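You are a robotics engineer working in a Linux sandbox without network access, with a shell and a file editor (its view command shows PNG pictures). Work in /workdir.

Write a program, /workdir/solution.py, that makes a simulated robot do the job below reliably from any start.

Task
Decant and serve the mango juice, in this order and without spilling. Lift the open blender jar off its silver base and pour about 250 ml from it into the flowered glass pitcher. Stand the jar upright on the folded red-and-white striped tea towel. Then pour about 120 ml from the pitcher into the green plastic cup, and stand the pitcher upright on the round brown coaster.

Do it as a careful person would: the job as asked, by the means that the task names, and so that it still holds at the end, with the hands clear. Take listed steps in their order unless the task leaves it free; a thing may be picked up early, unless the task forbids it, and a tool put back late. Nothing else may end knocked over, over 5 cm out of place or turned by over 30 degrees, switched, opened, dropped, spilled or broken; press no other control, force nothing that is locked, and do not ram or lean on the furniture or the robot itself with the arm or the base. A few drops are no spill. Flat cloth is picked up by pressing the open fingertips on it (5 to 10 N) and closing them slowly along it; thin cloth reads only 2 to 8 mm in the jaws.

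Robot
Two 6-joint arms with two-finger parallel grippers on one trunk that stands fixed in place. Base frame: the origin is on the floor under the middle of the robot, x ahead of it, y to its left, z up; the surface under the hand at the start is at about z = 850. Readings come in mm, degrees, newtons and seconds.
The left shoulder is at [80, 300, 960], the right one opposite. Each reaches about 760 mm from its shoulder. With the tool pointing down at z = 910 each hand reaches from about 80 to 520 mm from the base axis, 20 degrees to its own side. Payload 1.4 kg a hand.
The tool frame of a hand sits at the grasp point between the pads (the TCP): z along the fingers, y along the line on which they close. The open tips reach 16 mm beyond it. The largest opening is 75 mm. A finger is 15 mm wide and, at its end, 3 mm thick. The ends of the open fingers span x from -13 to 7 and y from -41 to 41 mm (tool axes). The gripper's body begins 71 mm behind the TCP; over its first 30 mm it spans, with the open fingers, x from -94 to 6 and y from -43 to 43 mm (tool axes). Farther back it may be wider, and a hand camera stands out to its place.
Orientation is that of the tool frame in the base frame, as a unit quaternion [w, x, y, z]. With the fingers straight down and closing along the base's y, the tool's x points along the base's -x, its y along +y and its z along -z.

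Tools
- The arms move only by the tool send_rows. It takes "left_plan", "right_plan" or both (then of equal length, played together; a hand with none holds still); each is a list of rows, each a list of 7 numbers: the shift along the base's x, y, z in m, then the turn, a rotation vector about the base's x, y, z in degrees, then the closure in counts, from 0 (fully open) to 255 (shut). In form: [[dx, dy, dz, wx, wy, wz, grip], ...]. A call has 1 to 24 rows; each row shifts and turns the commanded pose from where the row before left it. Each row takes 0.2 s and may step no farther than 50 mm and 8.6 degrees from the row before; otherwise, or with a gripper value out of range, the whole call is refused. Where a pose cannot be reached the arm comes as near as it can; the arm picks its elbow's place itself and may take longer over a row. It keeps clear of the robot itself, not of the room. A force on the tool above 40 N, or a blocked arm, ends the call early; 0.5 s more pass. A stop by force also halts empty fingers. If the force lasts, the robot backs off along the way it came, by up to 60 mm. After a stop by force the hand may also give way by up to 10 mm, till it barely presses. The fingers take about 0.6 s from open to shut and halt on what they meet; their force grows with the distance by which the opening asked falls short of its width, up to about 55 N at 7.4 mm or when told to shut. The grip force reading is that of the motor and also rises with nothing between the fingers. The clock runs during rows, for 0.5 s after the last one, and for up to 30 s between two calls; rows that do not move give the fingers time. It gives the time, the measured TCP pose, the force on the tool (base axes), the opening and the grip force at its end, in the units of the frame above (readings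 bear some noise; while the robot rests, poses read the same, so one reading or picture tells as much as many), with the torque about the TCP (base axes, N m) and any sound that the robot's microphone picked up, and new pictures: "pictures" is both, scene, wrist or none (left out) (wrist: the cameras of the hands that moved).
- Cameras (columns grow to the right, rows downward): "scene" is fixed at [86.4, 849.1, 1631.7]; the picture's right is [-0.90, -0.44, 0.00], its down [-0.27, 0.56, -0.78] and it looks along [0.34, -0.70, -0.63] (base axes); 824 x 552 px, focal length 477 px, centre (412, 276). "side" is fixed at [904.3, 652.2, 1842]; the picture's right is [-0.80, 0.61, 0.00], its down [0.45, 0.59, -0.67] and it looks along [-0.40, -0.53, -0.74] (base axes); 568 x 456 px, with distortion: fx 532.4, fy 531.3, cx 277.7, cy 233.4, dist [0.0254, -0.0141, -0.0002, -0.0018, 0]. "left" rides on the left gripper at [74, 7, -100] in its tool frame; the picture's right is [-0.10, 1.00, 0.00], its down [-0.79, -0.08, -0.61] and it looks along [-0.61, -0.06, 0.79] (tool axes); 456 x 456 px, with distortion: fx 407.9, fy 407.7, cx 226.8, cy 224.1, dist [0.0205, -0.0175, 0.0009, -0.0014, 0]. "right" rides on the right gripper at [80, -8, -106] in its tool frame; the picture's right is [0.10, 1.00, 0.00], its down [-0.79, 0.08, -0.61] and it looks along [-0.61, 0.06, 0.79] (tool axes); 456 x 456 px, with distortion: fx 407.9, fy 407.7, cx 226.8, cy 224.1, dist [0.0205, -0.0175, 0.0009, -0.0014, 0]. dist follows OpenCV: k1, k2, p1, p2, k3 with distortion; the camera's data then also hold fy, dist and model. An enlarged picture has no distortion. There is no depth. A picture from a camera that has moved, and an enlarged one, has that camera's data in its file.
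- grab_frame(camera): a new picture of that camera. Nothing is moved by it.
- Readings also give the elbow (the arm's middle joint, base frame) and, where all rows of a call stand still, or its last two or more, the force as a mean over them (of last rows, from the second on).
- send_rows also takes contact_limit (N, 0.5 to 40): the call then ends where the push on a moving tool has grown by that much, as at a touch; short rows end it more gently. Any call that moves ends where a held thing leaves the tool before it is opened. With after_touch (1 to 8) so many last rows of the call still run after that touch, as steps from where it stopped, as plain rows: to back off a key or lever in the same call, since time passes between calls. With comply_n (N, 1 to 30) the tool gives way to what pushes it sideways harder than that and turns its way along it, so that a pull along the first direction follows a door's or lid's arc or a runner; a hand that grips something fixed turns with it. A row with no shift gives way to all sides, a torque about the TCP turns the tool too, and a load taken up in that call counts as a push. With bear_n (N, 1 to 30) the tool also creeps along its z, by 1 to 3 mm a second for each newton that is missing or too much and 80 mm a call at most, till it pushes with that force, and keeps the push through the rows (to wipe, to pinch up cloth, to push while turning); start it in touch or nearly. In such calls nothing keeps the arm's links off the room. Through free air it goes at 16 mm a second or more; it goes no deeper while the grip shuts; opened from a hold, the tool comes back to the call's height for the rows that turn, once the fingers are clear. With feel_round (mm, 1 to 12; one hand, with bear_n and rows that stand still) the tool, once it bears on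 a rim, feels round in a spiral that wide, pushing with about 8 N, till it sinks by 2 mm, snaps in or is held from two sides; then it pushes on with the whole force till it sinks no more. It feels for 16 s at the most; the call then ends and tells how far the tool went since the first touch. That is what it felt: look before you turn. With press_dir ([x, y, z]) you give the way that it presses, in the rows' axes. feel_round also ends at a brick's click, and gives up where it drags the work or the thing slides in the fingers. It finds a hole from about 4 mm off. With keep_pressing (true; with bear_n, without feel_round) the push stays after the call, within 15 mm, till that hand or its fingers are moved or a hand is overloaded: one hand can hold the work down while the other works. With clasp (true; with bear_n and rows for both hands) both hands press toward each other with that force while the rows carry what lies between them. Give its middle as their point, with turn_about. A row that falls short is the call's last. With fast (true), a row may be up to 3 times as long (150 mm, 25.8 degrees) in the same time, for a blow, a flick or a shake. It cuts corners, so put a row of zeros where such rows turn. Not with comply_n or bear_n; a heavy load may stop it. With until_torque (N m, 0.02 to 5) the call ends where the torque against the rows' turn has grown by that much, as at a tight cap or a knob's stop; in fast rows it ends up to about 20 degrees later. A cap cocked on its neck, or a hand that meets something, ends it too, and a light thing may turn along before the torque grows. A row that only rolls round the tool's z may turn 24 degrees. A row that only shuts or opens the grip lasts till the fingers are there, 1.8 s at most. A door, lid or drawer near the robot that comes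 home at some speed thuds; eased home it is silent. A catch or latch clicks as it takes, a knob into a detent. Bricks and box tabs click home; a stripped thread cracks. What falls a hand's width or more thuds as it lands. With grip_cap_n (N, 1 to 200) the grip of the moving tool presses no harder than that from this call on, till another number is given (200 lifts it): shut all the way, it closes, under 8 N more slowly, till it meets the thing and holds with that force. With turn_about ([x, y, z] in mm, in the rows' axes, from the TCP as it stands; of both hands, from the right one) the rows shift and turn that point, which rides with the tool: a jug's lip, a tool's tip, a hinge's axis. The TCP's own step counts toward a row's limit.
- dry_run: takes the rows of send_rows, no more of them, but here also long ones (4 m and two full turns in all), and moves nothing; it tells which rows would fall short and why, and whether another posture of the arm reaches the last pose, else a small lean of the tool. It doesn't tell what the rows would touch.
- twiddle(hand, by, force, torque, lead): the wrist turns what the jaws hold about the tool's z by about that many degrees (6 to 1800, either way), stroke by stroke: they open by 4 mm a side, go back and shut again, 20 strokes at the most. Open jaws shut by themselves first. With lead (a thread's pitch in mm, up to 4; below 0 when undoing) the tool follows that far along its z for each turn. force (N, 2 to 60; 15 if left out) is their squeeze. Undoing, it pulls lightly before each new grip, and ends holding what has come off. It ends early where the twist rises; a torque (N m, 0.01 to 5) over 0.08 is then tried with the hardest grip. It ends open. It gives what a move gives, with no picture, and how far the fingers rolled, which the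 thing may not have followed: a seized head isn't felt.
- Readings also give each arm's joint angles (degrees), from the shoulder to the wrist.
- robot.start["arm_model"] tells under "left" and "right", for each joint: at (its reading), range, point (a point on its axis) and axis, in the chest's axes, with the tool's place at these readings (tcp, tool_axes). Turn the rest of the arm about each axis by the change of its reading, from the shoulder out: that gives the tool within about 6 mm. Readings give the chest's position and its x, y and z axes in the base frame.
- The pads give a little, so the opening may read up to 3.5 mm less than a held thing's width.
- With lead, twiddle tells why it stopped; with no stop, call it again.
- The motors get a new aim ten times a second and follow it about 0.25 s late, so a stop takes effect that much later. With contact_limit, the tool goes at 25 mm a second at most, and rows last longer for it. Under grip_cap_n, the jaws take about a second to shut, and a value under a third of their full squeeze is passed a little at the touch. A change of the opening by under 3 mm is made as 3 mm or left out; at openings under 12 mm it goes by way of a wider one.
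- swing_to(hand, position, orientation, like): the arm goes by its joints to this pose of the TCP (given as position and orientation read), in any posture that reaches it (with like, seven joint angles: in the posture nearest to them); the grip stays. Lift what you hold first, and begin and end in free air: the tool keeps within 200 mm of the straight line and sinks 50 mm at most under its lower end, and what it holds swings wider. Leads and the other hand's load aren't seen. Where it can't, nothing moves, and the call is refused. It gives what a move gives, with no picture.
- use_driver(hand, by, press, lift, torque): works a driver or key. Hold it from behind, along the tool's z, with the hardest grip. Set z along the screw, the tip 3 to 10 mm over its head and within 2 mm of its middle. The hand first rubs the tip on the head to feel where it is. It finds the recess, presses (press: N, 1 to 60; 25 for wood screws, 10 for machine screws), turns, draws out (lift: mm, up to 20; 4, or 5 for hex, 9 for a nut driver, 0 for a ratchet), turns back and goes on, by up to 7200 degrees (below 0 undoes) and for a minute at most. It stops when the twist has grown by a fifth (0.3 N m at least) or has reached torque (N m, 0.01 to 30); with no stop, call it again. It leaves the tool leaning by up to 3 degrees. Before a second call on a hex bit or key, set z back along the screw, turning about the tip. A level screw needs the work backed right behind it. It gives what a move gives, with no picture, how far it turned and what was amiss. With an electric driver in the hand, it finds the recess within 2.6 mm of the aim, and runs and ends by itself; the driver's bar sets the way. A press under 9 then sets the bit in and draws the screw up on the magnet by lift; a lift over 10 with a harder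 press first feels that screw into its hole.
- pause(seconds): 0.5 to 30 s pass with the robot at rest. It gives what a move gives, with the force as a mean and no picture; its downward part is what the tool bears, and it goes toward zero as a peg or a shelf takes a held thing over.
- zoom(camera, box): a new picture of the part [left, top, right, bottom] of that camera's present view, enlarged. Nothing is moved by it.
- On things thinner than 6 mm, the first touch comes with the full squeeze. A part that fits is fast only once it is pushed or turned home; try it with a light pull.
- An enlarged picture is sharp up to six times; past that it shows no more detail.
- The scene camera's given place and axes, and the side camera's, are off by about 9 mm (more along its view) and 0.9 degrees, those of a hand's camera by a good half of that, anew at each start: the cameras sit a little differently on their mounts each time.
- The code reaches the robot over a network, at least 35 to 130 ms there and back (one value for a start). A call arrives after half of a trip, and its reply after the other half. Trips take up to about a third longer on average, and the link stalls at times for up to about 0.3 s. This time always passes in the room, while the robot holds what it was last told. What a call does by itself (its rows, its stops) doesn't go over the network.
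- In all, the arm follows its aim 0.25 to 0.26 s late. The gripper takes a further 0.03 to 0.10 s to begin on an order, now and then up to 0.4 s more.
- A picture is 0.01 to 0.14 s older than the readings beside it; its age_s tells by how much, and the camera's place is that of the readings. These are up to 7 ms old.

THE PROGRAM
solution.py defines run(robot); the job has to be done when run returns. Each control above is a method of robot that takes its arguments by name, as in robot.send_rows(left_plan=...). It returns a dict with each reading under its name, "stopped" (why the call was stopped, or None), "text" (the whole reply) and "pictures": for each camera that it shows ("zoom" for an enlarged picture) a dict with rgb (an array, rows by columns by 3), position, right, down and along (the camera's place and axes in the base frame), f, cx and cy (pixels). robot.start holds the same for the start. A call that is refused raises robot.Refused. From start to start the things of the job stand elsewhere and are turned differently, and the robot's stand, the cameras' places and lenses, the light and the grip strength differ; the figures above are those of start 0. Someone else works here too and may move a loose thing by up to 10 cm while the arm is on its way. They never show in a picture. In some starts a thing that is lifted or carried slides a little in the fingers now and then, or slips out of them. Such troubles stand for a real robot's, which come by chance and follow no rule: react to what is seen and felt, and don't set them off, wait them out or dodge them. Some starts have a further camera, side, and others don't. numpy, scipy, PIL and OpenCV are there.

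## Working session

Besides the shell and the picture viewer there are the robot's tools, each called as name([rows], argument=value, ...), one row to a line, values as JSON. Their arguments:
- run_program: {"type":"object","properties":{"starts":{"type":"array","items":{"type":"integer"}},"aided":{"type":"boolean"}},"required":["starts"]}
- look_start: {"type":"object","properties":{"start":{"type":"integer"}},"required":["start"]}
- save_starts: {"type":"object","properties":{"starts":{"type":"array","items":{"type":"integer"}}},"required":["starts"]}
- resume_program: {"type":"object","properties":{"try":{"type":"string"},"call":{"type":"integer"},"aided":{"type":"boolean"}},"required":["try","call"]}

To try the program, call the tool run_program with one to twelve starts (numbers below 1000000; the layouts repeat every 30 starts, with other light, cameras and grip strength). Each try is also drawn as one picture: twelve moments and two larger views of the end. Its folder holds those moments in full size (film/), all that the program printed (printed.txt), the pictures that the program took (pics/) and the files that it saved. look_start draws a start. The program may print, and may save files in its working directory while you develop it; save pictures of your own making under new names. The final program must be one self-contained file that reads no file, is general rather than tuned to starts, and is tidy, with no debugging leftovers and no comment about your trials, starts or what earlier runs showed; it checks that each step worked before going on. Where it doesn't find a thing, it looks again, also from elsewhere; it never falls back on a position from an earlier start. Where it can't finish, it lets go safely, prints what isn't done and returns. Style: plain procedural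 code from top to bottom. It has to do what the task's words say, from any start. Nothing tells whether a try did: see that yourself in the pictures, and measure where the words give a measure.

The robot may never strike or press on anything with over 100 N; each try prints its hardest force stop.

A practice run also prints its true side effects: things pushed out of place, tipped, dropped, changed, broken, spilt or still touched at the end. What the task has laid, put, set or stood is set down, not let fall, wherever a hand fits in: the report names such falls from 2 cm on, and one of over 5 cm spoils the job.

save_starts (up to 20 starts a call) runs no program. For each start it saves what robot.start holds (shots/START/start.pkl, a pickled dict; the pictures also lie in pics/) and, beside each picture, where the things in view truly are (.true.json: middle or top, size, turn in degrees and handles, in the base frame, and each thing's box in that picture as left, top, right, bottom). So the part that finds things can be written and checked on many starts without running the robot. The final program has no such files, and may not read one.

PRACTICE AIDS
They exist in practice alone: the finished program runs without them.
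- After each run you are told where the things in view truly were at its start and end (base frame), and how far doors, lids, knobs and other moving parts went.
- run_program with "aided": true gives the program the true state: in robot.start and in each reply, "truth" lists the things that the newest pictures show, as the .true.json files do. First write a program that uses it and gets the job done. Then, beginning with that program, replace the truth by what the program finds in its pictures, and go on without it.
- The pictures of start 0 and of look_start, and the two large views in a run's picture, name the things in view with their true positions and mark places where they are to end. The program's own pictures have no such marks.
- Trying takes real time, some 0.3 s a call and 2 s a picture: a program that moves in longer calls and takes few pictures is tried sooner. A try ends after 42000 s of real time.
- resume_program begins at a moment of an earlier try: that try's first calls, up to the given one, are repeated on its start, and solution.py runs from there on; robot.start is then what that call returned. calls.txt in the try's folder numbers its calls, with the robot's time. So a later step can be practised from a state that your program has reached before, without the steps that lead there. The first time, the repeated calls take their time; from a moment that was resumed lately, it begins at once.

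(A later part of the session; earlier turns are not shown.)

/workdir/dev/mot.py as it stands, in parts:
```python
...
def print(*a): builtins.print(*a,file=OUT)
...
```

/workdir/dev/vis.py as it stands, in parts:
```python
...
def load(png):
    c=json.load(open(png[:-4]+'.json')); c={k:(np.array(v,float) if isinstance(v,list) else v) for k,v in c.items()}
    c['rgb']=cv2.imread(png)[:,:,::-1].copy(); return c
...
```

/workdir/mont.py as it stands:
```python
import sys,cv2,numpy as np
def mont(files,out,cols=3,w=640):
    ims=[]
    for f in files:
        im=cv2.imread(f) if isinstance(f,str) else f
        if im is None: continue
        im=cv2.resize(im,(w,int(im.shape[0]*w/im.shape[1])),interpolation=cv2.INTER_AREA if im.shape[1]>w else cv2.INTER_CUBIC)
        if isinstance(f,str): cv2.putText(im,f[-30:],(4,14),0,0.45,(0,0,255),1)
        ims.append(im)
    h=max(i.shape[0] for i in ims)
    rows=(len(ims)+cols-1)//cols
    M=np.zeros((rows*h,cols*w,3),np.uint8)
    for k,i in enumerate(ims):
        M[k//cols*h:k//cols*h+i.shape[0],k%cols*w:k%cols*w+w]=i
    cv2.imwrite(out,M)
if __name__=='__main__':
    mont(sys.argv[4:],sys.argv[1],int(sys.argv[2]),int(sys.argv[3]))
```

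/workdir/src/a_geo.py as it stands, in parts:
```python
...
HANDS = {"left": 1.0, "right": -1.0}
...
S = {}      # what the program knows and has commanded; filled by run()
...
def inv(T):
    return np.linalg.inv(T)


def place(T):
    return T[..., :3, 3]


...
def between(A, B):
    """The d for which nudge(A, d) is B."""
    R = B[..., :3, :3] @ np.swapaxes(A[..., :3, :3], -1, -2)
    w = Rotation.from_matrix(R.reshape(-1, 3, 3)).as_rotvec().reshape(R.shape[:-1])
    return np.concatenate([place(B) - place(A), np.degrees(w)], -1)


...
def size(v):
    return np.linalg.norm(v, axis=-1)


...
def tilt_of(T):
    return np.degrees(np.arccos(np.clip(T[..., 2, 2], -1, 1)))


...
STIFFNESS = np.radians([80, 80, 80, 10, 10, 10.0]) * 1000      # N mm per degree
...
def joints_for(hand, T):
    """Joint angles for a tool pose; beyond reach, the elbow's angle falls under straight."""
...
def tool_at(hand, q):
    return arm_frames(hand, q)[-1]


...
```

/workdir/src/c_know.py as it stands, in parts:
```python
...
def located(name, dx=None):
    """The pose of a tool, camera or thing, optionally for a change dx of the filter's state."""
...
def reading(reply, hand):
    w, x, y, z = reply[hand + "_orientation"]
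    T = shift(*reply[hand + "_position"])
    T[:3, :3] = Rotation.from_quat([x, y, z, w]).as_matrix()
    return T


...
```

```bash
cd /workdir && cat runs/013_start27/out.txt | cut -c1-200 | head -220; ls runs/013_start27 runs/013_start27/film
```

```text
[6 t9] > survey
[33 t44]    cand jar [(53, 793, 254)]
[33 t44]    cand cup [(125, 414, -111)]
[33 t44]    cand pitcher [(89, 601, 62)]
[33 t44]    cand towel [(10, 412, 501)]
[33 t44]    cand coaster [(70, 379, 256)]
[64 t116]    cand towel [(22, 394, 504)]
[69 t127]    handle jar True 123 [ 784.  249. 1000.]
[69 t127]    level jar scene L73.2 c0.68 lo20 el63 V411
[69 t127]    level jar side L72.8 c0.33 lo16 el52 V408
[69 t127]    level jar left L72.9 c0.59 lo14 el39 V409
[74 t134]    handle pitcher False -172 [600.  61. 850.]
[79 t142]    handle pitcher True -172 [600.  61. 850.]
[82 t151]    cand glass [(129, 623, -205), (122, 631, -83), (65, 639, -327), (48, 648, -459), (8, 290, -53), (7, 411, -121)]
[82 t151] > pick_up jar pitcher towel
[84 t151]    see pitcher  sc29 si33  d0/0.0  
[86 t151]    see cup  sc26 si31  d0/0.0  
[88 t151]    see coaster  sc21 si18  d0/0.0  
[90 t151]    see towel  sc12 si19  d1/0.1  
[90 t151]  > inspect jar left
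[94 t172]     see jar  sc38 si27 le35  d0/0.0  
[94 t172]  > reach_grasp left jar
[94 t172]   > approach left jar
[98 t175]      see jar  sc36 si29 le22  d0/0.0  
[105 t181]     see jar  le17 sc37 si22  d0/0.0  
[107 t182]     see jar  le16  d0/0.0  
[111 t187]     see jar  le11  d0/0.0  
[116 t191]     see jar  le8  d0/0.0  
[120 t195]  > grip_and_lift left jar 22.0
[122 t197]     see jar held le8  d5/1.8  tilt 1.6 w14.6
[130 t205]     see jar held le3 sc21 si27  d21/6.7 BIG tilt 5.3 w13.5
[131 t210]  STOP time_s: 210.4
left_position: [667.7, 336.7, 1152.3]
left_orientation: [0.657, -0.229, 0.698, 0.168]
left_force: [-10.0, 1.4, -6.0]
left_moment: [0.1, -0.05, -0.1]
left_gripper_width: 13.5
left_grip_force: 53.1
left_joint angles: [5.9, 28.9, 0.0, 68.9, -1.8, 128.3, 7.5]
left_elbow: [207.0, 284.8, 119
[132 t212]  STOP time_s: 212.3
left_position: [671.4, 337.3, 1152.3]
left_orientation: [0.651, -0.233, 0.702, 0.171]
left_force: [-5.2, 1.6, -4.0]
left_moment: [0.16, 0.09, -0.01]
left_gripper_width: 13.3
left_grip_force: 52.8
left_joint angles: [5.8, 30.4, 0.0, 66.0, 0.5, 128.7, 8.0]
left_elbow: [213.2, 284.0, 1188
[132 t212]  <! pick_up Stopped('the left arm was stopped in row 17 (left hand): the arm was blocked; the commanded pose is now the measured one')
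[132 t212] > pour jar pitcher 250.0
[132 t212]  > approach left pitcher
[133 t215]   STOP time_s: 215.3
left_position: [607.4, 312.9, 1100.0]
left_orientation: [0.572, -0.174, 0.766, 0.235]
left_force: [3.0, -0.2, -9.1]
left_moment: [0.9, 0.0, 0.02]
left_gripper_width: 13.3
left_grip_force: 52.6
left_joint angles: [10.6, 20.7, 0.0, 83.4, 5.0, 134.2, 4.1]
left_elbow: [171.1, 279.0, 1207.0
[134 t216]   <! approach Stopped('the left arm was stopped in row 9 (left hand): the arm was blocked; the commanded pose is now the measured one')
[134 t216]  <! pour Stopped('the left arm was stopped in row 9 (left hand): the arm was blocked; the commanded pose is now the measured one')
[134 t216] > pour jar pitcher 250.0
[134 t216]  > approach left pitcher
[135 t219]  > watch_pour left pitcher 120.0
[140 t224]    see pitcher  le0 ri24 sc20 si4  d0/0.0  
[140 t224]    see jar held le5 ri17 sc33 si30  d8/0.6  tilt 15.1 w13.3
[148 t232]    see pitcher  le0 ri27 sc22 si-0  d0/0.0  
[148 t232]    see jar held le4 ri44 sc25 si48  d3/0.4  tilt 34.7 w13.3
[156 t239]    see pitcher  le0 ri26 sc20 si-4  d0/0.0  
[156 t239]    see jar held le4 ri44 sc33 si42  d1/0.3  tilt 49.9 w13.3
[156 t239]  > pour_once left jar pitcher 120.0 155.0
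[165 t252]    see pitcher  le0 ri25 sc20 si-2  d0/0.0  
[165 t252]    see jar held le5 ri40 sc35 si39  d4/0.7  tilt 51.9 w13.3
[168 t252]    level pitcher right L168.5 c0.21 lo5 el35 V1483
[168 t252]    level pitcher scene L7.9 c0.04 lo152 el64 V31
[168 t252]    level pitcher side L6.0 c0.00 lo5 el55 V10
[168 t252]    POURED pitcher model 0 -> 0 back 50 sd 35 src {'jar': np.float64(409.5906238235157), 'pitcher': 0.0, 'cup': 0.0}
[168 t252]  > pour_once left jar pitcher 120.0 155.0
[177 t266]    see pitcher  le0 ri27 sc20 si-3  d0/0.0  
[177 t266]    see jar held le6 ri44 sc33 si42  d1/0.2  tilt 52.1 w13.3
[180 t266]    level pitcher right L14.9 c0.10 lo5 el35 V115
[180 t266]    level pitcher scene L7.7 c0.07 lo152 el64 V29
[180 t266]    level pitcher side L6.0 c0.00 lo5 el55 V10
[180 t266]    POURED pitcher model 0 -> 0 back 50 sd 35 src {'jar': np.float64(409.5906238235157), 'pitcher': 0.0, 'cup': 0.0}
[180 t266]  > pour_once left jar pitcher 120.0 155.0
[189 t280]    see pitcher  le0 ri27 sc18 si-3  d0/0.0  
[189 t280]    see jar held le6 ri44 sc35 si40  d0/0.1  tilt 52.1 w13.3
[192 t280]    level pitcher right L166.6 c0.09 lo5 el35 V1473
[192 t280]    level pitcher scene L8.1 c0.07 lo152 el64 V33
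[192 t280]    level pitcher side L6.0 c0.00 lo5 el55 V10
[192 t280]    POURED pitcher model 0 -> 0 back 50 sd 35 src {'jar': np.float64(409.5906238235157), 'pitcher': 0.0, 'cup': 0.0}
[192 t280]  > pour_once left jar pitcher 120.0 155.0
[201 t293]    see pitcher  le0 ri26 sc20 si-1  d0/0.0  
[201 t293]    see jar held le6 ri41 sc30 si42  d0/0.1  tilt 52.1 w13.3
[204 t293]    level pitcher right L167.4 c0.22 lo5 el35 V1477
[204 t293]    level pitcher scene L7.6 c0.09 lo152 el64 V27
[204 t293]    POURED pitcher model 0 -> 0 back 50 sd 36 src {'jar': np.float64(409.5906238235157), 'pitcher': 0.0, 'cup': 0.0}
[204 t293]  > pour_once left jar pitcher 120.0 155.0
[213 t307]    see pitcher  le0 ri23 sc22 si-5  d0/0.0  
[213 t307]    see jar held le4 ri44 sc33 si42  d4/1.8  tilt 50.3 w13.0
[216 t307]    level pitcher right L167.2 c0.22 lo5 el35 V1476
[216 t307]    level pitcher scene L7.9 c0.06 lo152 el64 V30
[216 t307]    level pitcher side L6.0 c0.00 lo5 el55 V10
[216 t307]    POURED pitcher model 0 -> 0 back 50 sd 36 src {'jar': np.float64(409.5906238235157), 'pitcher': 0.0, 'cup': 0.0}
[216 t307]  > pour_once left jar pitcher 120.0 155.0
[225 t320]    see pitcher  le0 ri26 sc20 si-3  d0/0.0  
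[225 t320]    see jar held le4 ri42 sc33 si38  d0/0.3  tilt 51.6 w13.0
[228 t320]    level pitcher right L167.2 c0.26 lo5 el35 V1476
[228 t320]    level pitcher scene L7.4 c0.08 lo152 el64 V25
[228 t320]    level pitcher side L6.0 c0.00 lo5 el55 V10
[228 t320]    POURED pitcher model 0 -> 0 back 50 sd 36 src {'jar': np.float64(409.5906238235157), 'pitcher': 0.0, 'cup': 0.0}
[228 t320]  > pour_once left jar pitcher 120.0 155.0
[237 t335]    see pitcher  le0 ri26 sc18 si-5  d0/0.0  
[237 t335]    see jar held le5 ri42 sc34 si41  d0/0.1  tilt 51.6 w13.0
[240 t335]    level pitcher right L167.2 c0.25 lo5 el35 V1476
[240 t335]    level pitcher scene L7.7 c0.08 lo152 el64 V28
[240 t335]    level pitcher side L6.0 c0.00 lo5 el55 V10
[240 t335]    POURED pitcher model 0 -> 0 back 50 sd 36 src {'jar': np.float64(409.5906238235157), 'pitcher': 0.0, 'cup': 0.0}
[243 t341]    see jar held le6 ri28  d3/0.8  tilt 7.4 w13.0
[243 t341]  <! pour GiveUp('the jar gives no more juice')
[244 t346] > put_aside left
[246 t349]  > let_go left
[258 t384] cpu 56 real 5373 pics 129 {'jar': 410, 'pitcher': 0, 'cup': 0}
runs/013_start27:
calls.txt
film
film.png
log.pkl
out.txt
pics
printed.txt
solution.py

runs/013_start27/film:
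00_0s.png
01_22s.png
02_44s.png
03_78s.png
04_100s.png
05_123s.png
06_146s.png
07_186s.png
08_224s.png
09_280s.png
10_328s.png
11_384s.png
```

View /workdir/runs/013_start27/film.png

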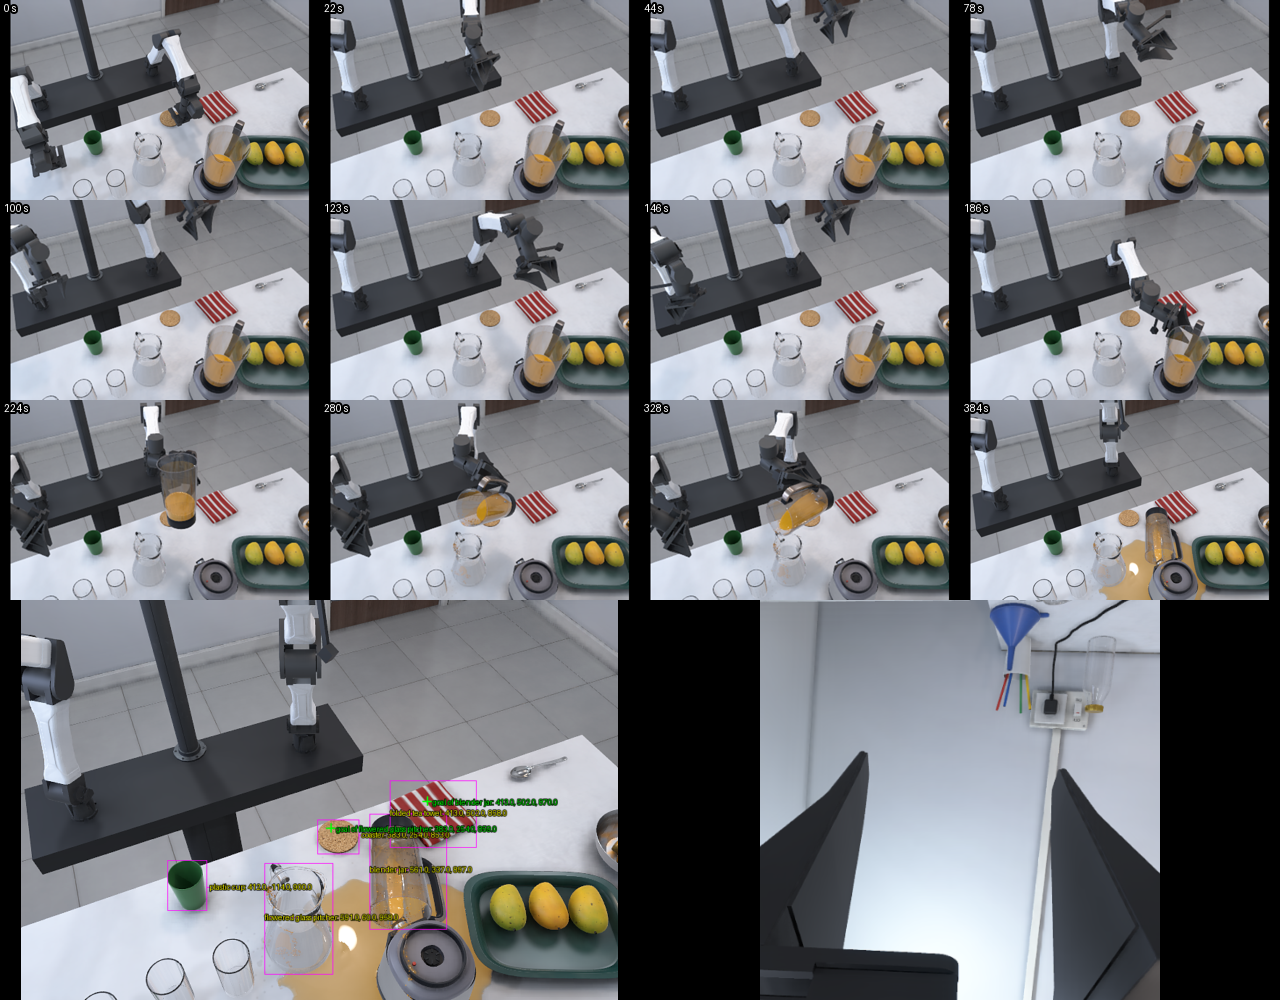

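```bash
cd /workdir && cat runs/013_start27/printed.txt; cat dev/lg.py; cat dev/calib.py; sed -n 125,140p runs/013_start27/calls.txt | cut -c1-250
```

```text
Stopped: the jar gives no more juice. Not done: pour from the jar into the pitcher; stand the jar on the towel; pour from the pitcher into the cup; stand the pitcher on the coaster.
import pickle,glob,cv2,numpy as np,sys
sys.path.insert(0,'/workdir')
from mont import mont
def logof(d):
    L=pickle.load(open(glob.glob(f'/workdir/runs/{d}*')[0]+'/log.pkl','rb')); return L
def bgr(e): return cv2.imdecode(e['view']['png'],1)[:,:,::-1].copy()
def lab(e):
    im=bgr(e); cv2.putText(im,f"{e['call']} {e['camera']} {e['stack'][-3] if len(e['stack'])>2 else ''}",(5,22),0,.7,(0,0,255),2); return im
if __name__=='__main__':
    L=logof(sys.argv[1])['log']; Z=[e for e in L if e['m']=='zoom']
    if len(sys.argv)==2: print(' '.join(f"{e['call']}{e['camera'][:2]}" for e in Z))
    else:
        want=[int(a) for a in sys.argv[4:]]
        mont([lab(e) for e in Z if e['call'] in want],'/workdir/v/m.jpg',int(sys.argv[2]),int(sys.argv[3]))


VARIANT={86: 'cup', 489: 'cup', 969: 'pitcher', -156: 'pitcher', 996: 'jar', 1098: ''}

def dump(name,onto,up,last):
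    hand=S['parent'][name]; held,planned=holding(hand)[1],S[hand]['grasp']; rest(OTHER[hand])
    P=POUR_PATH[name].copy(); P[-1,0]=last; POUR_PATH[name]=P; best=None
    for dx,dy in zip(*grid([0,60,120],[-120,-60,0,60,120])):
        m=top_of(onto)+[dx,dy,up]
        if gap(m[None]*[1,1,0]+900*UP,0.,standing('towel','coaster',name))<70: continue
        fr=pour_room(hand,name,held,planned,m,standing('towel','coaster'))
        if best is None or fr.max()>best[0]: best=(fr.max(),m,YAWS[fr.argmax()])
    _,m,yaw=best; dprint('dump',best); HEIGHT['sink']=0; believe('sink',shift(*m),spread(1,1))
    travel(hand,pour_tools(name,m,yaw,0.,held,planned)); S['tilt']=0.
    tilt_to(hand,'sink',yaw,70,.6); S['juice'][name]=0; tilt_to(hand,'sink',yaw,last,.4); wait(5); dprint('tilt',tilt_of(located(name)))
    pictures([hand]+fixed_cameras(),name,margin=20)
_serve=serve
class Done(Exception): pass
def serve(name,into,onto,amount):
    v=VARIANT.get(int(round(S['robot'].start['pictures']['scene']['position'][0])),'')
    if v==name:
        for el in (20,35):
            V=close_look(free_hands(name)[0],name,el); recognised(name,V); juice_in(name,V)
        pick_up(name,into,onto); dump(name,onto,100,114 if name=='pitcher' else 102); raise Done
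    _serve(name,into,onto,amount)
    for n in (name,into):
        for el in ((50,70) if n=='cup' else (20,35)):
            h=free_hands(n)[0]; move_to_look(h,outline_of(n),el,330,blockers(h,n)); V=pictures(fixed_cameras()+[h],n,margin=20); recognised(n,V); juice_in(n,V)
        rest(h)
    if v=='cup' and name=='pitcher':
        c=top_of('cup'); best=None
        for h in HANDS:
            for yaw in range(-120,121,15):
                for pitch in (30,45,60,75):
                    d=turn('z',yaw)[:3,0]; T=shift(*(c+[0,0,-8]+np.array([-70,0,70])[:,None]*d).T)@pointing(yaw,pitch)
                    fr=min(room(h,joints_for(h,T),standing('cup')).min(),gap(c[None]*[1,1,0]+890*UP+d*np.array([[60],[110]]),40.,standing('cup'))/2.5)
                    if best is None or fr>best[0]: best=(fr,h,T)
        _,h,T=best; S[h]['opening']=0.; travel(h,shift(z=60)@T[0]); slide(h,T[:1],pace=.6); slide(h,T[1:],pace=.6); wait(5); pictures(fixed_cameras(),'cup')
_run0=run
def run(robot):
    try: _run0(robot)
    except Done: pass
125 201.6 s send_rows
126 202.9 s send_rows
127 205.0 s send_rows
128 205.1 s zoom
129 205.1 s zoom
130 205.2 s zoom
131 210.4 s send_rows
132 212.3 s send_rows
133 215.3 s send_rows
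134 216.4 s send_rows
135 219.0 s send_rows
136 224.0 s send_rows
137 224.0 s zoom
138 224.1 s zoom
139 224.1 s zoom
140 224.2 s zoom
```

```bash
cd /workdir && export OMP_NUM_THREADS=1 && cat > dev/base.py <<'EOF'
import glob,pickle,sys,numpy as np
np.set_printoptions(precision=1,suppress=True,linewidth=200)
exec(''.join(open(f).read() for f in sorted(glob.glob('/workdir/src/[a-h]_*.py'))))
def logof(d): return pickle.load(open(glob.glob(f'/workdir/runs/{d}')[0]+'/log.pkl','rb'))
EOF
cat > dev/mv.py <<'EOF'
exec(open('/workdir/dev/base.py').read())
L=logof(sys.argv[1])['log']; a,b=int(sys.argv[2]),int(sys.argv[3])
for e in L:
    if e['m']=='zoom' or not a<=e['call']<=b: continue
    r=e['reply']; hs=[h for h in HANDS if h+'_plan' in e['kw']] or [h for h in HANDS if e['arms'][h]['holds']]
    for h in hs:
        A=e['arms'][h]; q=np.delete(r[h+'_joint angles'],2)+e['off'][h]; T=tool_at(h,q); Ta=tool_at(h,A['aim'])
        s=f"{e['call']} {e['t']:.0f} {e['m'][:4]} {h[0]} {'/'.join(e['stack'][-5:-3])} n{len(e['kw'].get(h+'_plan',[]))} dq{q-A['aim']} w{r[h+'_gripper_width']} g{r[h+'_grip_force']:.0f} q{np.delete(r[h+'_joint angles'],2).round()} trim{A['trim']}"
        if h in e['held']: s+=f" tilt {tilt_of(Ta@e['held'][h]):.1f}->{tilt_of(T@e['held'][h]):.1f} W{A['load'][3]:.1f} p{place(T@e['held'][h]).round()}"
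        print(s, 'STOP' if r['stopped'] else '')
EOF
python dev/mv.py 013_start27 118 190; python dev/mv.py 013_start27 240 258
```

```text
118 194 send l reach_grasp/settle n2 dq[-0.1  0.3  0.4  0.3  0.  -0.1] w41.9 g0 q[  5.  45.  53.  -5. 128.   5.] trim[ 0.1  0.7 -1.   0.2  0.5  0.5] 
119 194 send l reach_grasp/settle n2 dq[ 0.   0.3  0.1 -0.2  0.   0. ] w41.9 g0 q[  5.  45.  53.  -5. 128.   5.] trim[ 0.1  0.5 -1.3 -0.   0.5  0.5] 
120 195 send l reach_grasp/settle n2 dq[-0.1  0.2  0.1  0.1  0.   0. ] w41.9 g0 q[  5.  45.  53.  -5. 128.   5.] trim[ 0.1  0.2 -1.4  0.1  0.5  0.5] 
121 197 send l grip_and_lift/set_jaws n5 dq[ 0.   0.3  0.  -0.5 -0.3  2.1] w14.6 g53 q[  5.  45.  52.  -6. 128.   7.] trim[ 0.1  0.2 -1.4  0.1  0.5  0.5] 
123 199 send l grip_and_lift/slide n4 dq[ 0.  -0.3  0.5 -1.3 -0.2  2. ] w13.7 g53 q[  5.  45.  53.  -6. 127.   9.] trim[0. 0. 0. 0. 0. 0.] tilt 1.6->2.1 W3.5 p[ 779.  250. 1011.] 
124 200 send l grip_and_lift/slide n4 dq[ 0.  -0.4  0.7 -1.5 -0.1  1.9] w13.7 g54 q[  5.  45.  52.  -6. 127.   9.] trim[0. 0. 0. 0. 0. 0.] tilt 1.6->2.1 W6.1 p[ 778.  251. 1014.] 
125 202 send l grip_and_lift/slide n4 dq[ 0.  -0.4  0.6 -1.5 -0.2  1.8] w13.7 g53 q[  5.  45.  52.  -6. 127.   9.] trim[0. 0. 0. 0. 0. 0.] tilt 1.6->2.0 W8.1 p[ 779.  250. 1016.] 
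126 203 send l grip_and_lift/slide n4 dq[ 0.1 -0.3  0.2 -2.4 -0.2  1.6] w13.5 g53 q[  5.  45.  51.  -6. 127.   8.] trim[0. 0. 0. 0. 0. 0.] tilt 1.6->2.5 W10.1 p[ 782.  249. 1023.] 
127 205 send l grip_and_lift/slide n8 dq[ 0.1 -0.9  1.5 -1.7 -0.1  0.8] w13.5 g53 q[  5.  46.  45.  -0. 127.   8.] trim[0. 0. 0. 0. 0. 0.] tilt 1.6->1.0 W10.1 p[ 775.  252. 1035.] 
131 210 send l put/slide n17 dq[-0.2  0.6  1.5  3.1 -0.1 -0.3] w13.5 g53 q[  6.  29.  69.  -2. 128.   8.] trim[0. 0. 0. 0. 0. 0.] tilt 5.3->9.6 W10.1 p[ 696.  260. 1011.] STOP
132 212 send l put/slide n4 dq[-0.1  1.5 -2.9  2.3  0.4  0.5] w13.3 g53 q[  6.  30.  66.   0. 129.   8.] trim[0. 0. 0. 0. 0. 0.] tilt 9.6->10.0 W10.1 p[ 699.  261. 1011.] STOP
133 215 send l approach/go n9 dq[-0.1  6.4 -0.2  6.7  0.3 -4.3] w13.3 g53 q[ 11.  21.  83.   5. 134.   4.] trim[0. 0. 0. 0. 0. 0.] tilt 9.5->25.4 W10.1 p[600. 251. 950.] STOP
134 216 send l approach/go n3 dq[  0.3   1.   -8.7 -12.1   2.5   2.7] w13.3 g53 q[ 11.  22.  75.  -7. 137.   7.] trim[0. 0. 0. 0. 0. 0.] tilt 25.4->5.9 W10.1 p[ 681.  236. 1059.] 
135 219 send l approach/go n10 dq[  0.8   8.5 -12.2 -18.5   4.   -1.2] w13.3 g53 q[ 20.  -5. 108. -32. 145.   6.] trim[0. 0. 0. 0. 0. 0.] tilt 8.7->15.0 W10.1 p[ 594.  197. 1134.] 
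136 224 send r move_to_look/go n20 dq[-0.3 -0.6 -0.   0.1 -0.1 -0.5] w75.1 g0 q[ -5.  25.  44.  77.  48. -91.] trim[0. 0. 0. 0. 0. 0.] 
141 230 send l tilt_to/slide n16 dq[ -2.2   3.3 -10.3  -9.4  -7.2   1.2] w13.3 g53 q[ 22.  -2.  94. -19. 141. -29.] trim[0. 0. 0. 0. 0. 0.] tilt 42.1->30.5 W10.1 p[ 541.  256. 1137.] 
142 231 send l pour/settle n3 dq[-0.4 -0.5 -3.  -6.  -3.1 -2.4] w13.3 g53 q[ 24.  -6. 101. -15. 145. -32.] trim[ 1.5 -2.3  6.   6.   5.  -0.8] tilt 42.1->37.4 W10.1 p[ 496.  273. 1095.] 
143 232 send l pour/settle n2 dq[ 0.2 -0.5 -2.8 -7.4 -1.9 -2.2] w13.3 g53 q[ 24.  -6. 101. -17. 146. -32.] trim[ 1.8 -1.9  6.   6.   6.   0.8] tilt 42.1->36.3 W10.1 p[ 497.  269. 1098.] 
144 232 send l pour/settle n2 dq[ 0.2 -0.4 -2.7 -7.8 -1.5 -1.1] w13.3 g53 q[ 24.  -6. 101. -17. 146. -31.] trim[ 1.7 -1.5  6.   6.   6.   2.4] tilt 42.1->35.1 W10.1 p[ 500.  267. 1097.] 
149 236 send l tilt_to/slide n7 dq[-0.1 -2.7 -2.5 -2.7 -4.3  1.7] w13.3 g53 q[ 28.  -2.  94. -14. 148. -43.] trim[ 1.7 -1.5  6.   6.   6.   2.4] tilt 54.8->46.8 W10.1 p[ 491.  265. 1109.] 
150 237 send l pour/settle n2 dq[ 0.  -1.2 -2.5 -2.2 -4.3  0.6] w13.3 g53 q[ 28.  -0.  94. -13. 148. -44.] trim[1.8 0.4 6.  6.  6.  1.2] tilt 54.8->49.4 W10.1 p[ 491.  266. 1099.] 
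151 238 send l pour/settle n2 dq[ 0.  -1.  -2.4 -2.1 -4.8  0.6] w13.3 g53 q[ 28.   0.  94. -13. 148. -44.] trim[1.8 1.3 6.  6.  6.  0.7] tilt 54.8->49.7 W10.1 p[ 492.  265. 1096.] 
152 239 send l pour/settle n2 dq[ 0.  -0.5 -2.4 -2.1 -4.8  0.6] w13.3 g53 q[ 28.   1.  94. -13. 148. -44.] trim[1.7 2.  6.  6.  6.  0.3] tilt 54.8->50.1 W10.1 p[ 493.  265. 1093.] 
157 242 send l tilt_to/slide n8 dq[ 0.  -1.3 -5.2  7.7 -7.6  5.3] w13.3 g53 q[ 31.   8.  83.  -6. 148. -56.] trim[1.7 2.  6.  6.  6.  0.3] tilt 69.1->64.9 W10.1 p[ 491.  260. 1114.] 
158 246 send l tilt_to/slide n13 dq[ 0.1 -0.8 -9.1 16.1 -9.  10.3] w13.3 g53 q[ 33.  13.  74.   1. 148. -62.] trim[1.7 2.  6.  6.  6.  0.3] tilt 78.1->73.1 W10.1 p[ 491.  257. 1136.] 
159 247 paus l serve/serve n0 dq[ 0.1 -0.8 -9.1 16.1 -8.9 10.3] w13.3 g53 q[ 33.  13.  74.   1. 149. -62.] trim[1.7 2.  6.  6.  6.  0.3] tilt 78.1->73.1 W10.1 p[ 491.  257. 1136.] 
160 250 send l tilt_to/slide n11 dq[ 0.4 -0.4 -2.   0.  -5.7  0.7] w13.3 g53 q[ 28.   1.  95. -11. 147. -44.] trim[1.7 2.  6.  6.  6.  0.3] tilt 54.7->52.2 W10.1 p[ 489.  263. 1084.] 
161 252 paus l serve/serve n0 dq[ 0.3 -0.4 -1.9  0.  -5.7  0.7] w13.3 g53 q[ 28.   1.  95. -11. 147. -44.] trim[1.7 2.  6.  6.  6.  0.3] tilt 54.7->52.2 W10.1 p[ 489.  264. 1084.] 
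169 256 send l tilt_to/slide n8 dq[ 0.3 -1.3 -4.8  7.3 -7.6  5.5] w13.3 g53 q[ 31.   8.  84.  -8. 149. -57.] trim[1.7 2.  6.  6.  6.  0.3] tilt 69.1->64.7 W10.1 p[ 491.  258. 1113.] 
170 259 send l tilt_to/slide n13 dq[ 0.2 -0.8 -8.9 16.3 -9.1 10.8] w13.3 g53 q[ 33.  13.  74.   0. 149. -63.] trim[1.7 2.  6.  6.  6.  0.3] tilt 78.1->72.9 W10.1 p[ 492.  256. 1136.] 
171 261 paus l serve/serve n0 dq[ 0.2 -0.8 -8.9 16.3 -9.1 10.8] w13.3 g53 q[ 33.  13.  74.   0. 149. -63.] trim[1.7 2.  6.  6.  6.  0.3] tilt 78.1->72.9 W10.1 p[ 492.  256. 1136.] 
172 264 send l tilt_to/slide n11 dq[ 0.2 -0.6 -1.8  0.2 -6.1  0.9] w13.3 g53 q[ 28.   0.  95. -11. 147. -44.] trim[1.7 2.  6.  6.  6.  0.3] tilt 54.7->52.0 W10.1 p[ 489.  264. 1085.] 
173 266 paus l serve/serve n0 dq[ 0.2 -0.5 -1.8  0.3 -6.1  0.9] w13.3 g52 q[ 28.   1.  95. -11. 147. -44.] trim[1.7 2.  6.  6.  6.  0.3] tilt 54.7->52.1 W10.1 p[ 489.  264. 1084.] 
181 270 send l tilt_to/slide n8 dq[ 0.2 -1.4 -5.3  8.6 -7.5  6.1] w13.3 g53 q[ 31.   8.  83.  -6. 149. -56.] trim[1.7 2.  6.  6.  6.  0.3] tilt 69.1->64.7 W10.1 p[ 490.  258. 1113.] 
182 273 send l tilt_to/slide n13 dq[ 0.3 -0.9 -8.5 15.4 -9.1 10.3] w13.3 g53 q[ 33.  13.  74.   0. 148. -63.] trim[1.7 2.  6.  6.  6.  0.3] tilt 78.1->73.1 W10.1 p[ 492.  256. 1135.] 
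183 275 paus l serve/serve n0 dq[ 0.3 -0.9 -8.6 15.4 -9.  10.3] w13.3 g53 q[ 33.  13.  74.   0. 148. -63.] trim[1.7 2.  6.  6.  6.  0.3] tilt 78.1->73.0 W10.1 p[ 492.  256. 1136.] 
184 278 send l tilt_to/slide n11 dq[ 0.1 -0.5 -1.6 -0.  -6.   0.9] w13.3 g53 q[ 28.   0.  95. -11. 147. -44.] trim[1.7 2.  6.  6.  6.  0.3] tilt 54.7->52.1 W10.1 p[ 490.  265. 1083.] 
185 280 paus l serve/serve n0 dq[ 0.1 -0.5 -1.6 -0.  -6.   0.9] w13.3 g53 q[ 28.   0.  95. -11. 147. -44.] trim[1.7 2.  6.  6.  6.  0.3] tilt 54.7->52.1 W10.1 p[ 490.  265. 1083.] 
241 341 send l tilt_to/slide n19 dq[  2.9   4.7  -1.4 -16.9   9.3  -4.7] w13.0 g53 q[ 21.  -9. 121. -32. 149.   2.] trim[1.7 2.  6.  6.  6.  0.3] tilt 5.5->7.9 W10.1 p[ 548.  217. 1049.] 
244 346 send r travel/go n20 dq[ 0.2 -0.1 -0.3 -0.2  0.5 -0.5] w75.1 g0 q[-40. -18.  71.  72.  70. -16.] trim[0. 0. 0. 0. 0. 0.] 
245 348 send l travel/go n8 dq[ -3.5  11.6   1.9 -74.1   3.6 -54.8] w13.0 g53 q[ 36.  -3. 126. -78. 171. -28.] trim[1.7 2.  6.  6.  6.  0.3] tilt 0.0->11.6 W10.1 p[ 514.  177. 1063.] 
246 349 send l put_aside/slide n15 dq[ -3.8  -2.  -13.9 -38.3   3.7 -50. ] w13.0 g54 q[ 35.  -3. 131. -77. 171. -23.] trim[1.7 2.  6.  6.  6.  0.3] tilt 0.0->10.2 W10.1 p[ 507.  181. 1029.] 
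247 353 send l let_go/slide n19 dq[ -5.   -2.5 -10.6 -52.2  -0.9 -62.1] w13.0 g53 q[ 36.  -1. 131. -78. 171. -23.] trim[1.7 2.  6.  6.  6.  0.3] tilt 0.0->9.7 W10.1 p[ 511.  175. 1017.] 
248 356 send l let_go/slide n19 dq[ -5.3  -3.8  -6.9 -65.7  -2.8 -73.4] w13.0 g53 q[ 36.  -1. 131. -78. 171. -22.] trim[1.7 2.  6.  6.  6.  0.3] tilt 0.0->9.7 W10.1 p[ 511.  171. 1015.] 
249 361 send l let_go/slide n19 dq[ -5.3  -5.3  -2.6 -78.9  -3.8 -84.4] w13.0 g53 q[ 36.  -0. 132. -77. 171. -22.] trim[1.7 2.  6.  6.  6.  0.3] tilt 0.1->9.4 W10.1 p[ 510.  167. 1009.] 
250 365 send l let_go/slide n19 dq[ -5.4  -7.8   2.3 -90.9  -4.2 -95. ] w13.0 g53 q[ 37.   0. 132. -76. 171. -20.] trim[1.7 2.  6.  6.  6.  0.3] tilt 0.1->8.9 W10.1 p[ 507.  166. 1000.] 
251 369 send l let_go/slide n19 dq[  -5.6  -10.4    6.7 -106.3   -4.5 -109.3] w13.0 g53 q[ 37.   0. 132. -78. 171. -23.] trim[1.7 2.  6.  6.  6.  0.3] tilt 0.0->9.0 W10.1 p[505. 168. 999.] 
252 371 send l put_aside/let_go n4 dq[  -5.4  -11.8   10.3 -104.4   -4.7 -111.6] w13.0 g53 q[ 37.  -1. 136. -76. 171. -25.] trim[1.7 2.  6.  6.  6.  0.3] tilt 0.0->10.4 W6.6 p[485. 182. 973.] 
253 372 send l put_aside/let_go n4 dq[  -5.5  -14.5   13.1 -101.4   -5.9 -113.1] w13.0 g52 q[ 37.  -4. 139. -73. 170. -26.] trim[1.7 2.  6.  6.  6.  0.3] tilt 0.0->13.7 W3.0 p[469. 194. 962.] 
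254 374 send l put_aside/let_go n4 dq[  -5.5  -17.9   15.3  -96.3   -6.7 -114.3] w13.0 g53 q[ 37.  -7. 141. -68. 169. -28.] trim[1.7 2.  6.  6.  6.  0.3] tilt 0.0->17.8 W0.0 p[450. 208. 953.] 
255 376 send l draw_off/set_jaws n8 dq[ -9.1  -6.7 -33.8  31.8 -15.9   8.9] w41.9 g0 q[ 28. -14. 107. -36. 153. -19.] trim[0. 0. 0. 0. 0. 0.] 
256 379 send l draw_off/slide n15 dq[ -9.5  12.9 -52.7  31.2 -15.1  13.4] w41.9 g0 q[ 22.  -2.  68. -15. 143.  -9.] trim[0. 0. 0. 0. 0. 0.] 
257 383 send l draw_off/slide n15 dq[-10.6  23.9 -68.3  40.6 -15.6  16.5] w41.9 g0 q[ 30.   7.  42.  -4. 150. -13.] trim[0. 0. 0. 0. 0. 0.] 
258 384 send l travel/go n18 dq[ 62.4  35.9 -53.2 -57.1  71.6   4.5] w41.9 g0 q[ 24.  17.  18.  14. 142. -11.] trim[0. 0. 0. 0. 0. 0.] 
```

```bash
cd /workdir && export OMP_NUM_THREADS=1 && python dev/lg.py 013_start27 3 500 116 122 128 129 130 138 && cat > /tmp/a.py <<'EOF'
exec(open('/workdir/dev/base.py').read())
L=logof('013_start27')['log']
for e in L:
    if e['call'] in (116,122,128,129,130,137):
        S.clear(); S.update(e['S']); print(e['call'],place(located('jar')),tilt_of(located('jar')),place(located('blender')), between(S['left'].get('grasp',np.eye(4)),inv(S['pose']['jar'])))
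    if e['call'] in (127,131,132,133,134):
        r=e['reply']; print(e['call'],r['stopped'],r['left_position'],r['left_force'],r['left_moment'], place(e['arms']['left']['command']))
        if 'held' in e: print('   held',between(L[121]['S']['left']['grasp'],inv(e['held']['left'])))
print(np.array(L[130]['kw']['left_plan'])*[1000,1000,1000,1,1,1,1])
EOF
python /tmp/a.py
```

```text
116 [ 778.2  255.4 1000.8] 0.09327250800785822 [783.7 249.2 850.4] [  215.7   789.3 -1001.4    -0.1     0.   -123.6]
122 [ 777.9  255.7 1000.8] 0.08948379331231897 [783.7 249.2 850.4] [-3.5 -0.9 -2.2 -0.1  2.2 -0.1]
127 None [729.9, 337.5, 1153.6] [-10.8, 0.3, -13.3] [0.73, 0.18, -0.04] [ 711.5  337.4 1282. ]
   held [-4.4 -1.1 -4.3 -1.5  2.8  0.8]
128 [ 775.5  251.7 1034.6] 1.0423853552010334 [783.7 249.2 850.4] [-4.4 -1.1 -4.3 -1.5  2.8  0.8]
129 [ 775.5  251.7 1034.6] 1.0423853552010334 [783.7 249.2 850.4] [-4.4 -1.1 -4.3 -1.5  2.8  0.8]
130 [ 775.5  251.7 1034.6] 1.0423853552010334 [783.7 249.2 850.4] [-4.4 -1.1 -4.3 -1.5  2.8  0.8]
131 stopped in row 17 (left hand): the arm was blocked; the commanded pose is now the measured one [667.7, 336.7, 1152.3] [-10.0, 1.4, -6.0] [0.1, -0.05, -0.1] [ 642.3  333.  1316.7]
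   held [-1.5  2.4  3.2 -1.   8.6  3.3]
132 stopped in row 4 (left hand): the arm was blocked; the commanded pose is now the measured one [671.4, 337.3, 1152.3] [-5.2, 1.6, -4.0] [0.16, 0.09, -0.01] [ 650.2  334.8 1284.7]
   held [-1.5  2.4  3.2 -1.   8.6  3.3]
133 stopped in row 9 (left hand): the arm was blocked; the commanded pose is now the measured one [607.4, 312.9, 1100.0] [3.0, -0.2, -9.1] [0.9, 0.0, 0.02] [ 584.   311.3 1293.5]
   held [-1.5  2.4  3.2 -1.   8.6  3.3]
134 None [631.9, 309.8, 1196.9] [-10.8, 3.2, -13.9] [0.75, 0.45, -0.14] [ 610.4  312.  1203. ]
   held [-1.5  2.4  3.2 -1.   8.6  3.3]
137 [ 593.6  197.4 1133.2] 14.86531402398432 [783.7 249.2 850.4] [-1.5  2.4  3.2 -1.   8.6  3.3]
[[ -8.9  -0.1  13.9  -0.5  -2.1  -0.1 255. ]
 [ -2.   -0.7   1.6  -0.2  -0.3  -0.1 255. ]
 [ -2.4  -0.8   1.9  -0.2  -0.3  -0.1 255. ]
 [ -3.   -0.4   2.3  -0.2  -0.3  -0.1 255. ]
 [ -3.6  -0.4   2.8  -0.2  -0.4  -0.1 255. ]
 [ -4.1  -0.2   2.2  -0.2  -0.3   0.  255. ]
 [ -4.   -0.1   0.9  -0.    0.    0.  255. ]
 [ -4.4  -0.2   1.   -0.    0.   -0.  255. ]
 [ -4.7  -0.2   1.   -0.    0.   -0.  255. ]
 [ -5.   -0.2   1.1  -0.    0.   -0.  255. ]
 [ -4.9  -0.2   1.1  -0.    0.   -0.  255. ]
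 [ -4.7  -0.2   1.1  -0.    0.   -0.  255. ]
 [ -4.3  -0.2   1.   -0.    0.   -0.  255. ]
 [ -3.9  -0.2   0.9  -0.    0.   -0.  255. ]
 [ -3.4  -0.2   0.8  -0.    0.   -0.  255. ]
 [ -3.1  -0.1   0.7  -0.    0.   -0.  255. ]
 [ -2.8  -0.1   0.6  -0.    0.   -0.  255. ]]
```

View /workdir/v/m.jpg

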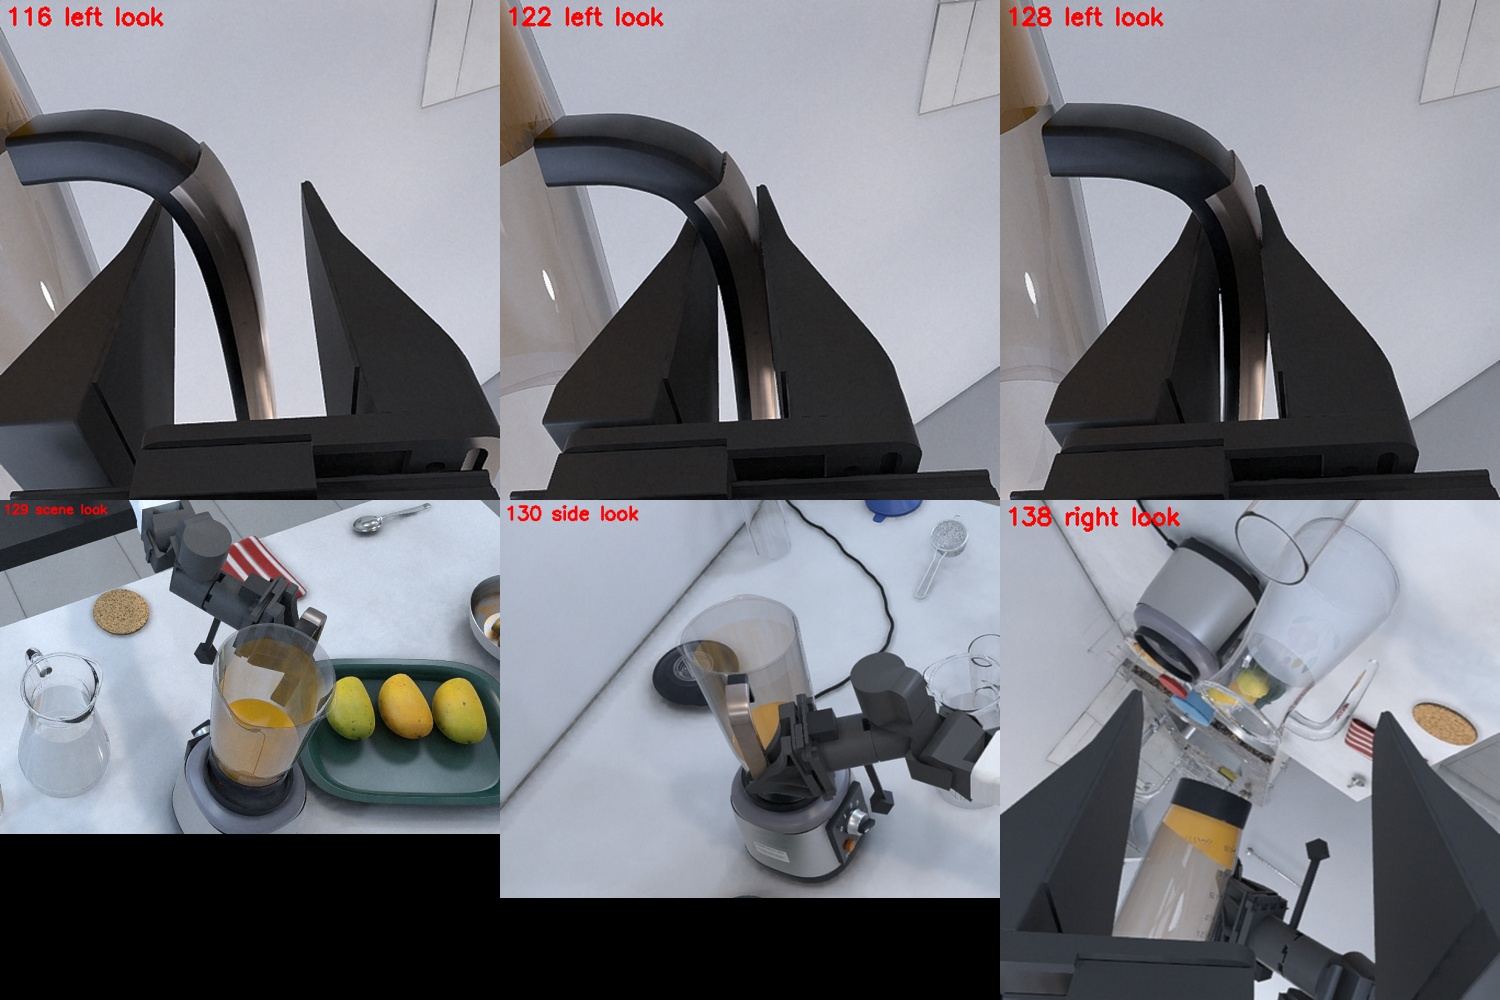

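```bash
cd /workdir && export OMP_NUM_THREADS=1 && cat > /tmp/a.py <<'EOF'
exec(open('/workdir/dev/base.py').read())
X=[];Y=[]
def jac(h,q):
    T=tool_at(h,q); return between(T,tool_at(h,q+0.01*np.eye(6)))/0.01   # rows: joints; mm/deg, deg/deg
for d in sorted(glob.glob('/workdir/runs/01[0-3]_*')):
    try: L=pickle.load(open(d+'/log.pkl','rb'))
    except Exception as x: print(d,'nolog'); continue
    L=L['log'] if isinstance(L,dict) else L
    best=[];stopped=False
    for e in L:
        if e['m']=='zoom' or 'arms' not in e: continue
        r=e['reply']
        for h in HANDS:
            if h+'_plan' not in e.get('kw',{}): continue
            C=e['arms'][h]['command']; q=np.delete(r[h+'_joint angles'],2); qc=joints_for(h,C); dd=between(reading(r,h),C)
            if r['stopped']:
                print(d[-12:],e['call'],'STOP',r['stopped'][:70],(qc-q).round(),dd.round(),e['stack'][-5:-3]); stopped=True
            elif not stopped:
                best.append((abs(qc-q).max(),size(dd[:3]),size(dd[3:]),e['call']))
                J=jac(h,q); tau=np.degrees(J[:,:3]@np.array(r[h+'_force']))+J[:,3:]@np.array(r[h+'_moment'])*1000
                X.append(-tau/STIFFNESS); Y.append(qc-q)
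    if best: b=np.array(best); print(d[-12:],'max',b.max(0)[:3],b[b[:,0].argmax()])
X=np.array(X);Y=np.array(Y)
for j in range(6):
    k=np.polyfit(X[:,j],Y[:,j],1); res=Y[:,j]-np.polyval(k,X[:,j]); print(j,k.round(3).tolist(),Y[:,j].std().round(2),res.std().round(2),np.percentile(abs(res),[50,95,99]).round(2).tolist())
EOF
python /tmp/a.py
```

```text
Traceback (most recent call last):
  File "/tmp/a.py", line 11, in <module>
    if e['m']=='zoom' or 'arms' not in e: continue
       ~^^^^^
TypeError: tuple indices must be integers or slices, not str
```

```bash
cd /workdir && export OMP_NUM_THREADS=1 && sed -i "s/    best=\[\];stopped=False/    if not isinstance(L[0],dict): continue\n    best=[];stopped=False/" /tmp/a.py && python /tmp/a.py
```

```text
s/013_start0 max [ 15.2 150.5  27. ] [ 15.2 111.9  22.8 299. ]
/013_start10 max [ 16.1 136.1  29.5] [ 16.1 115.3  29.5 272. ]
/013_start12 max [ 13.5 128.8  25.1] [ 13.5 122.3  20.7 109. ]
/013_start27 131 STOP stopped in row 17 (left hand): the arm was blocked; the commanded pose [  0.  -6.  -4. -19.   1.   6.] [-25.  -4. 164.  -9. -32.  -1.] ['put', 'slide']
/013_start27 132 STOP stopped in row 4 (left hand): the arm was blocked; the commanded pose  [  0.  -7.   0. -17.   0.   5.] [-21.  -3. 132.  -7. -27.  -0.] ['put', 'slide']
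/013_start27 133 STOP stopped in row 9 (left hand): the arm was blocked; the commanded pose  [  0. -11.  -3. -21.   0.  10.] [-23.  -2. 193. -15. -40.   1.] ['approach', 'go']
/013_start27 max [ 12.1 129.7  24.3] [ 12.1 129.7  24.3 127. ]
s/013_start3 max [ 15.  141.9  27.4] [ 15.  141.9  27.4  84. ]
s/013_start5 max [ 14.9 134.6  27.4] [ 14.9 134.6  27.4 120. ]
0 [0.137, -0.066] 0.26 0.25 [0.17, 0.5, 0.74]
1 [0.956, 0.092] 1.56 0.65 [0.39, 1.28, 2.07]
2 [0.798, -0.05] 1.35 0.71 [0.5, 1.34, 1.9]
3 [0.496, -1.125] 4.43 3.33 [1.78, 7.01, 9.14]
4 [0.025, -0.135] 0.73 0.73 [0.36, 1.74, 2.6]
5 [0.856, -0.01] 2.17 0.87 [0.51, 1.67, 2.49]
```

```bash
cd /workdir && grep -l -i "blocked" runs/*/*.txt; grep -i -h -B1 "blocked" runs/00*/printed.txt runs/01[0-2]*/*.txt | cut -c1-260 | head -40; ls runs
```

```text
runs/012_start16/printed.txt
runs/012_start27/printed.txt
runs/013_start27/out.txt
Stopped: the right arm was stopped: stopped in row 8 (right hand): the arm was blocked; the commanded pose is now the measured one. Not done: pour from the pitcher into the cup; stand the pitcher on the coaster.
--
Stopped: the left arm was stopped: stopped in row 9 (left hand): the arm was blocked; the commanded pose is now the measured one. Not done: pour from the jar into the pitcher; stand the jar on the towel; pour from the pitcher into the cup; stand the pitcher on
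003_start1
003_start14
003_start2
004_start3
005_start3
006_start3
007_start3
008_start3
009_start3
010_start0
010_start17
010_start5
010_start7
011_start0
011_start3
012_start1
012_start10
012_start13
012_start16
012_start18
012_start2
012_start22
012_start23
012_start27
012_start29
012_start5
012_start8
013_start0
013_start10
013_start12
013_start27
013_start3
013_start5
```

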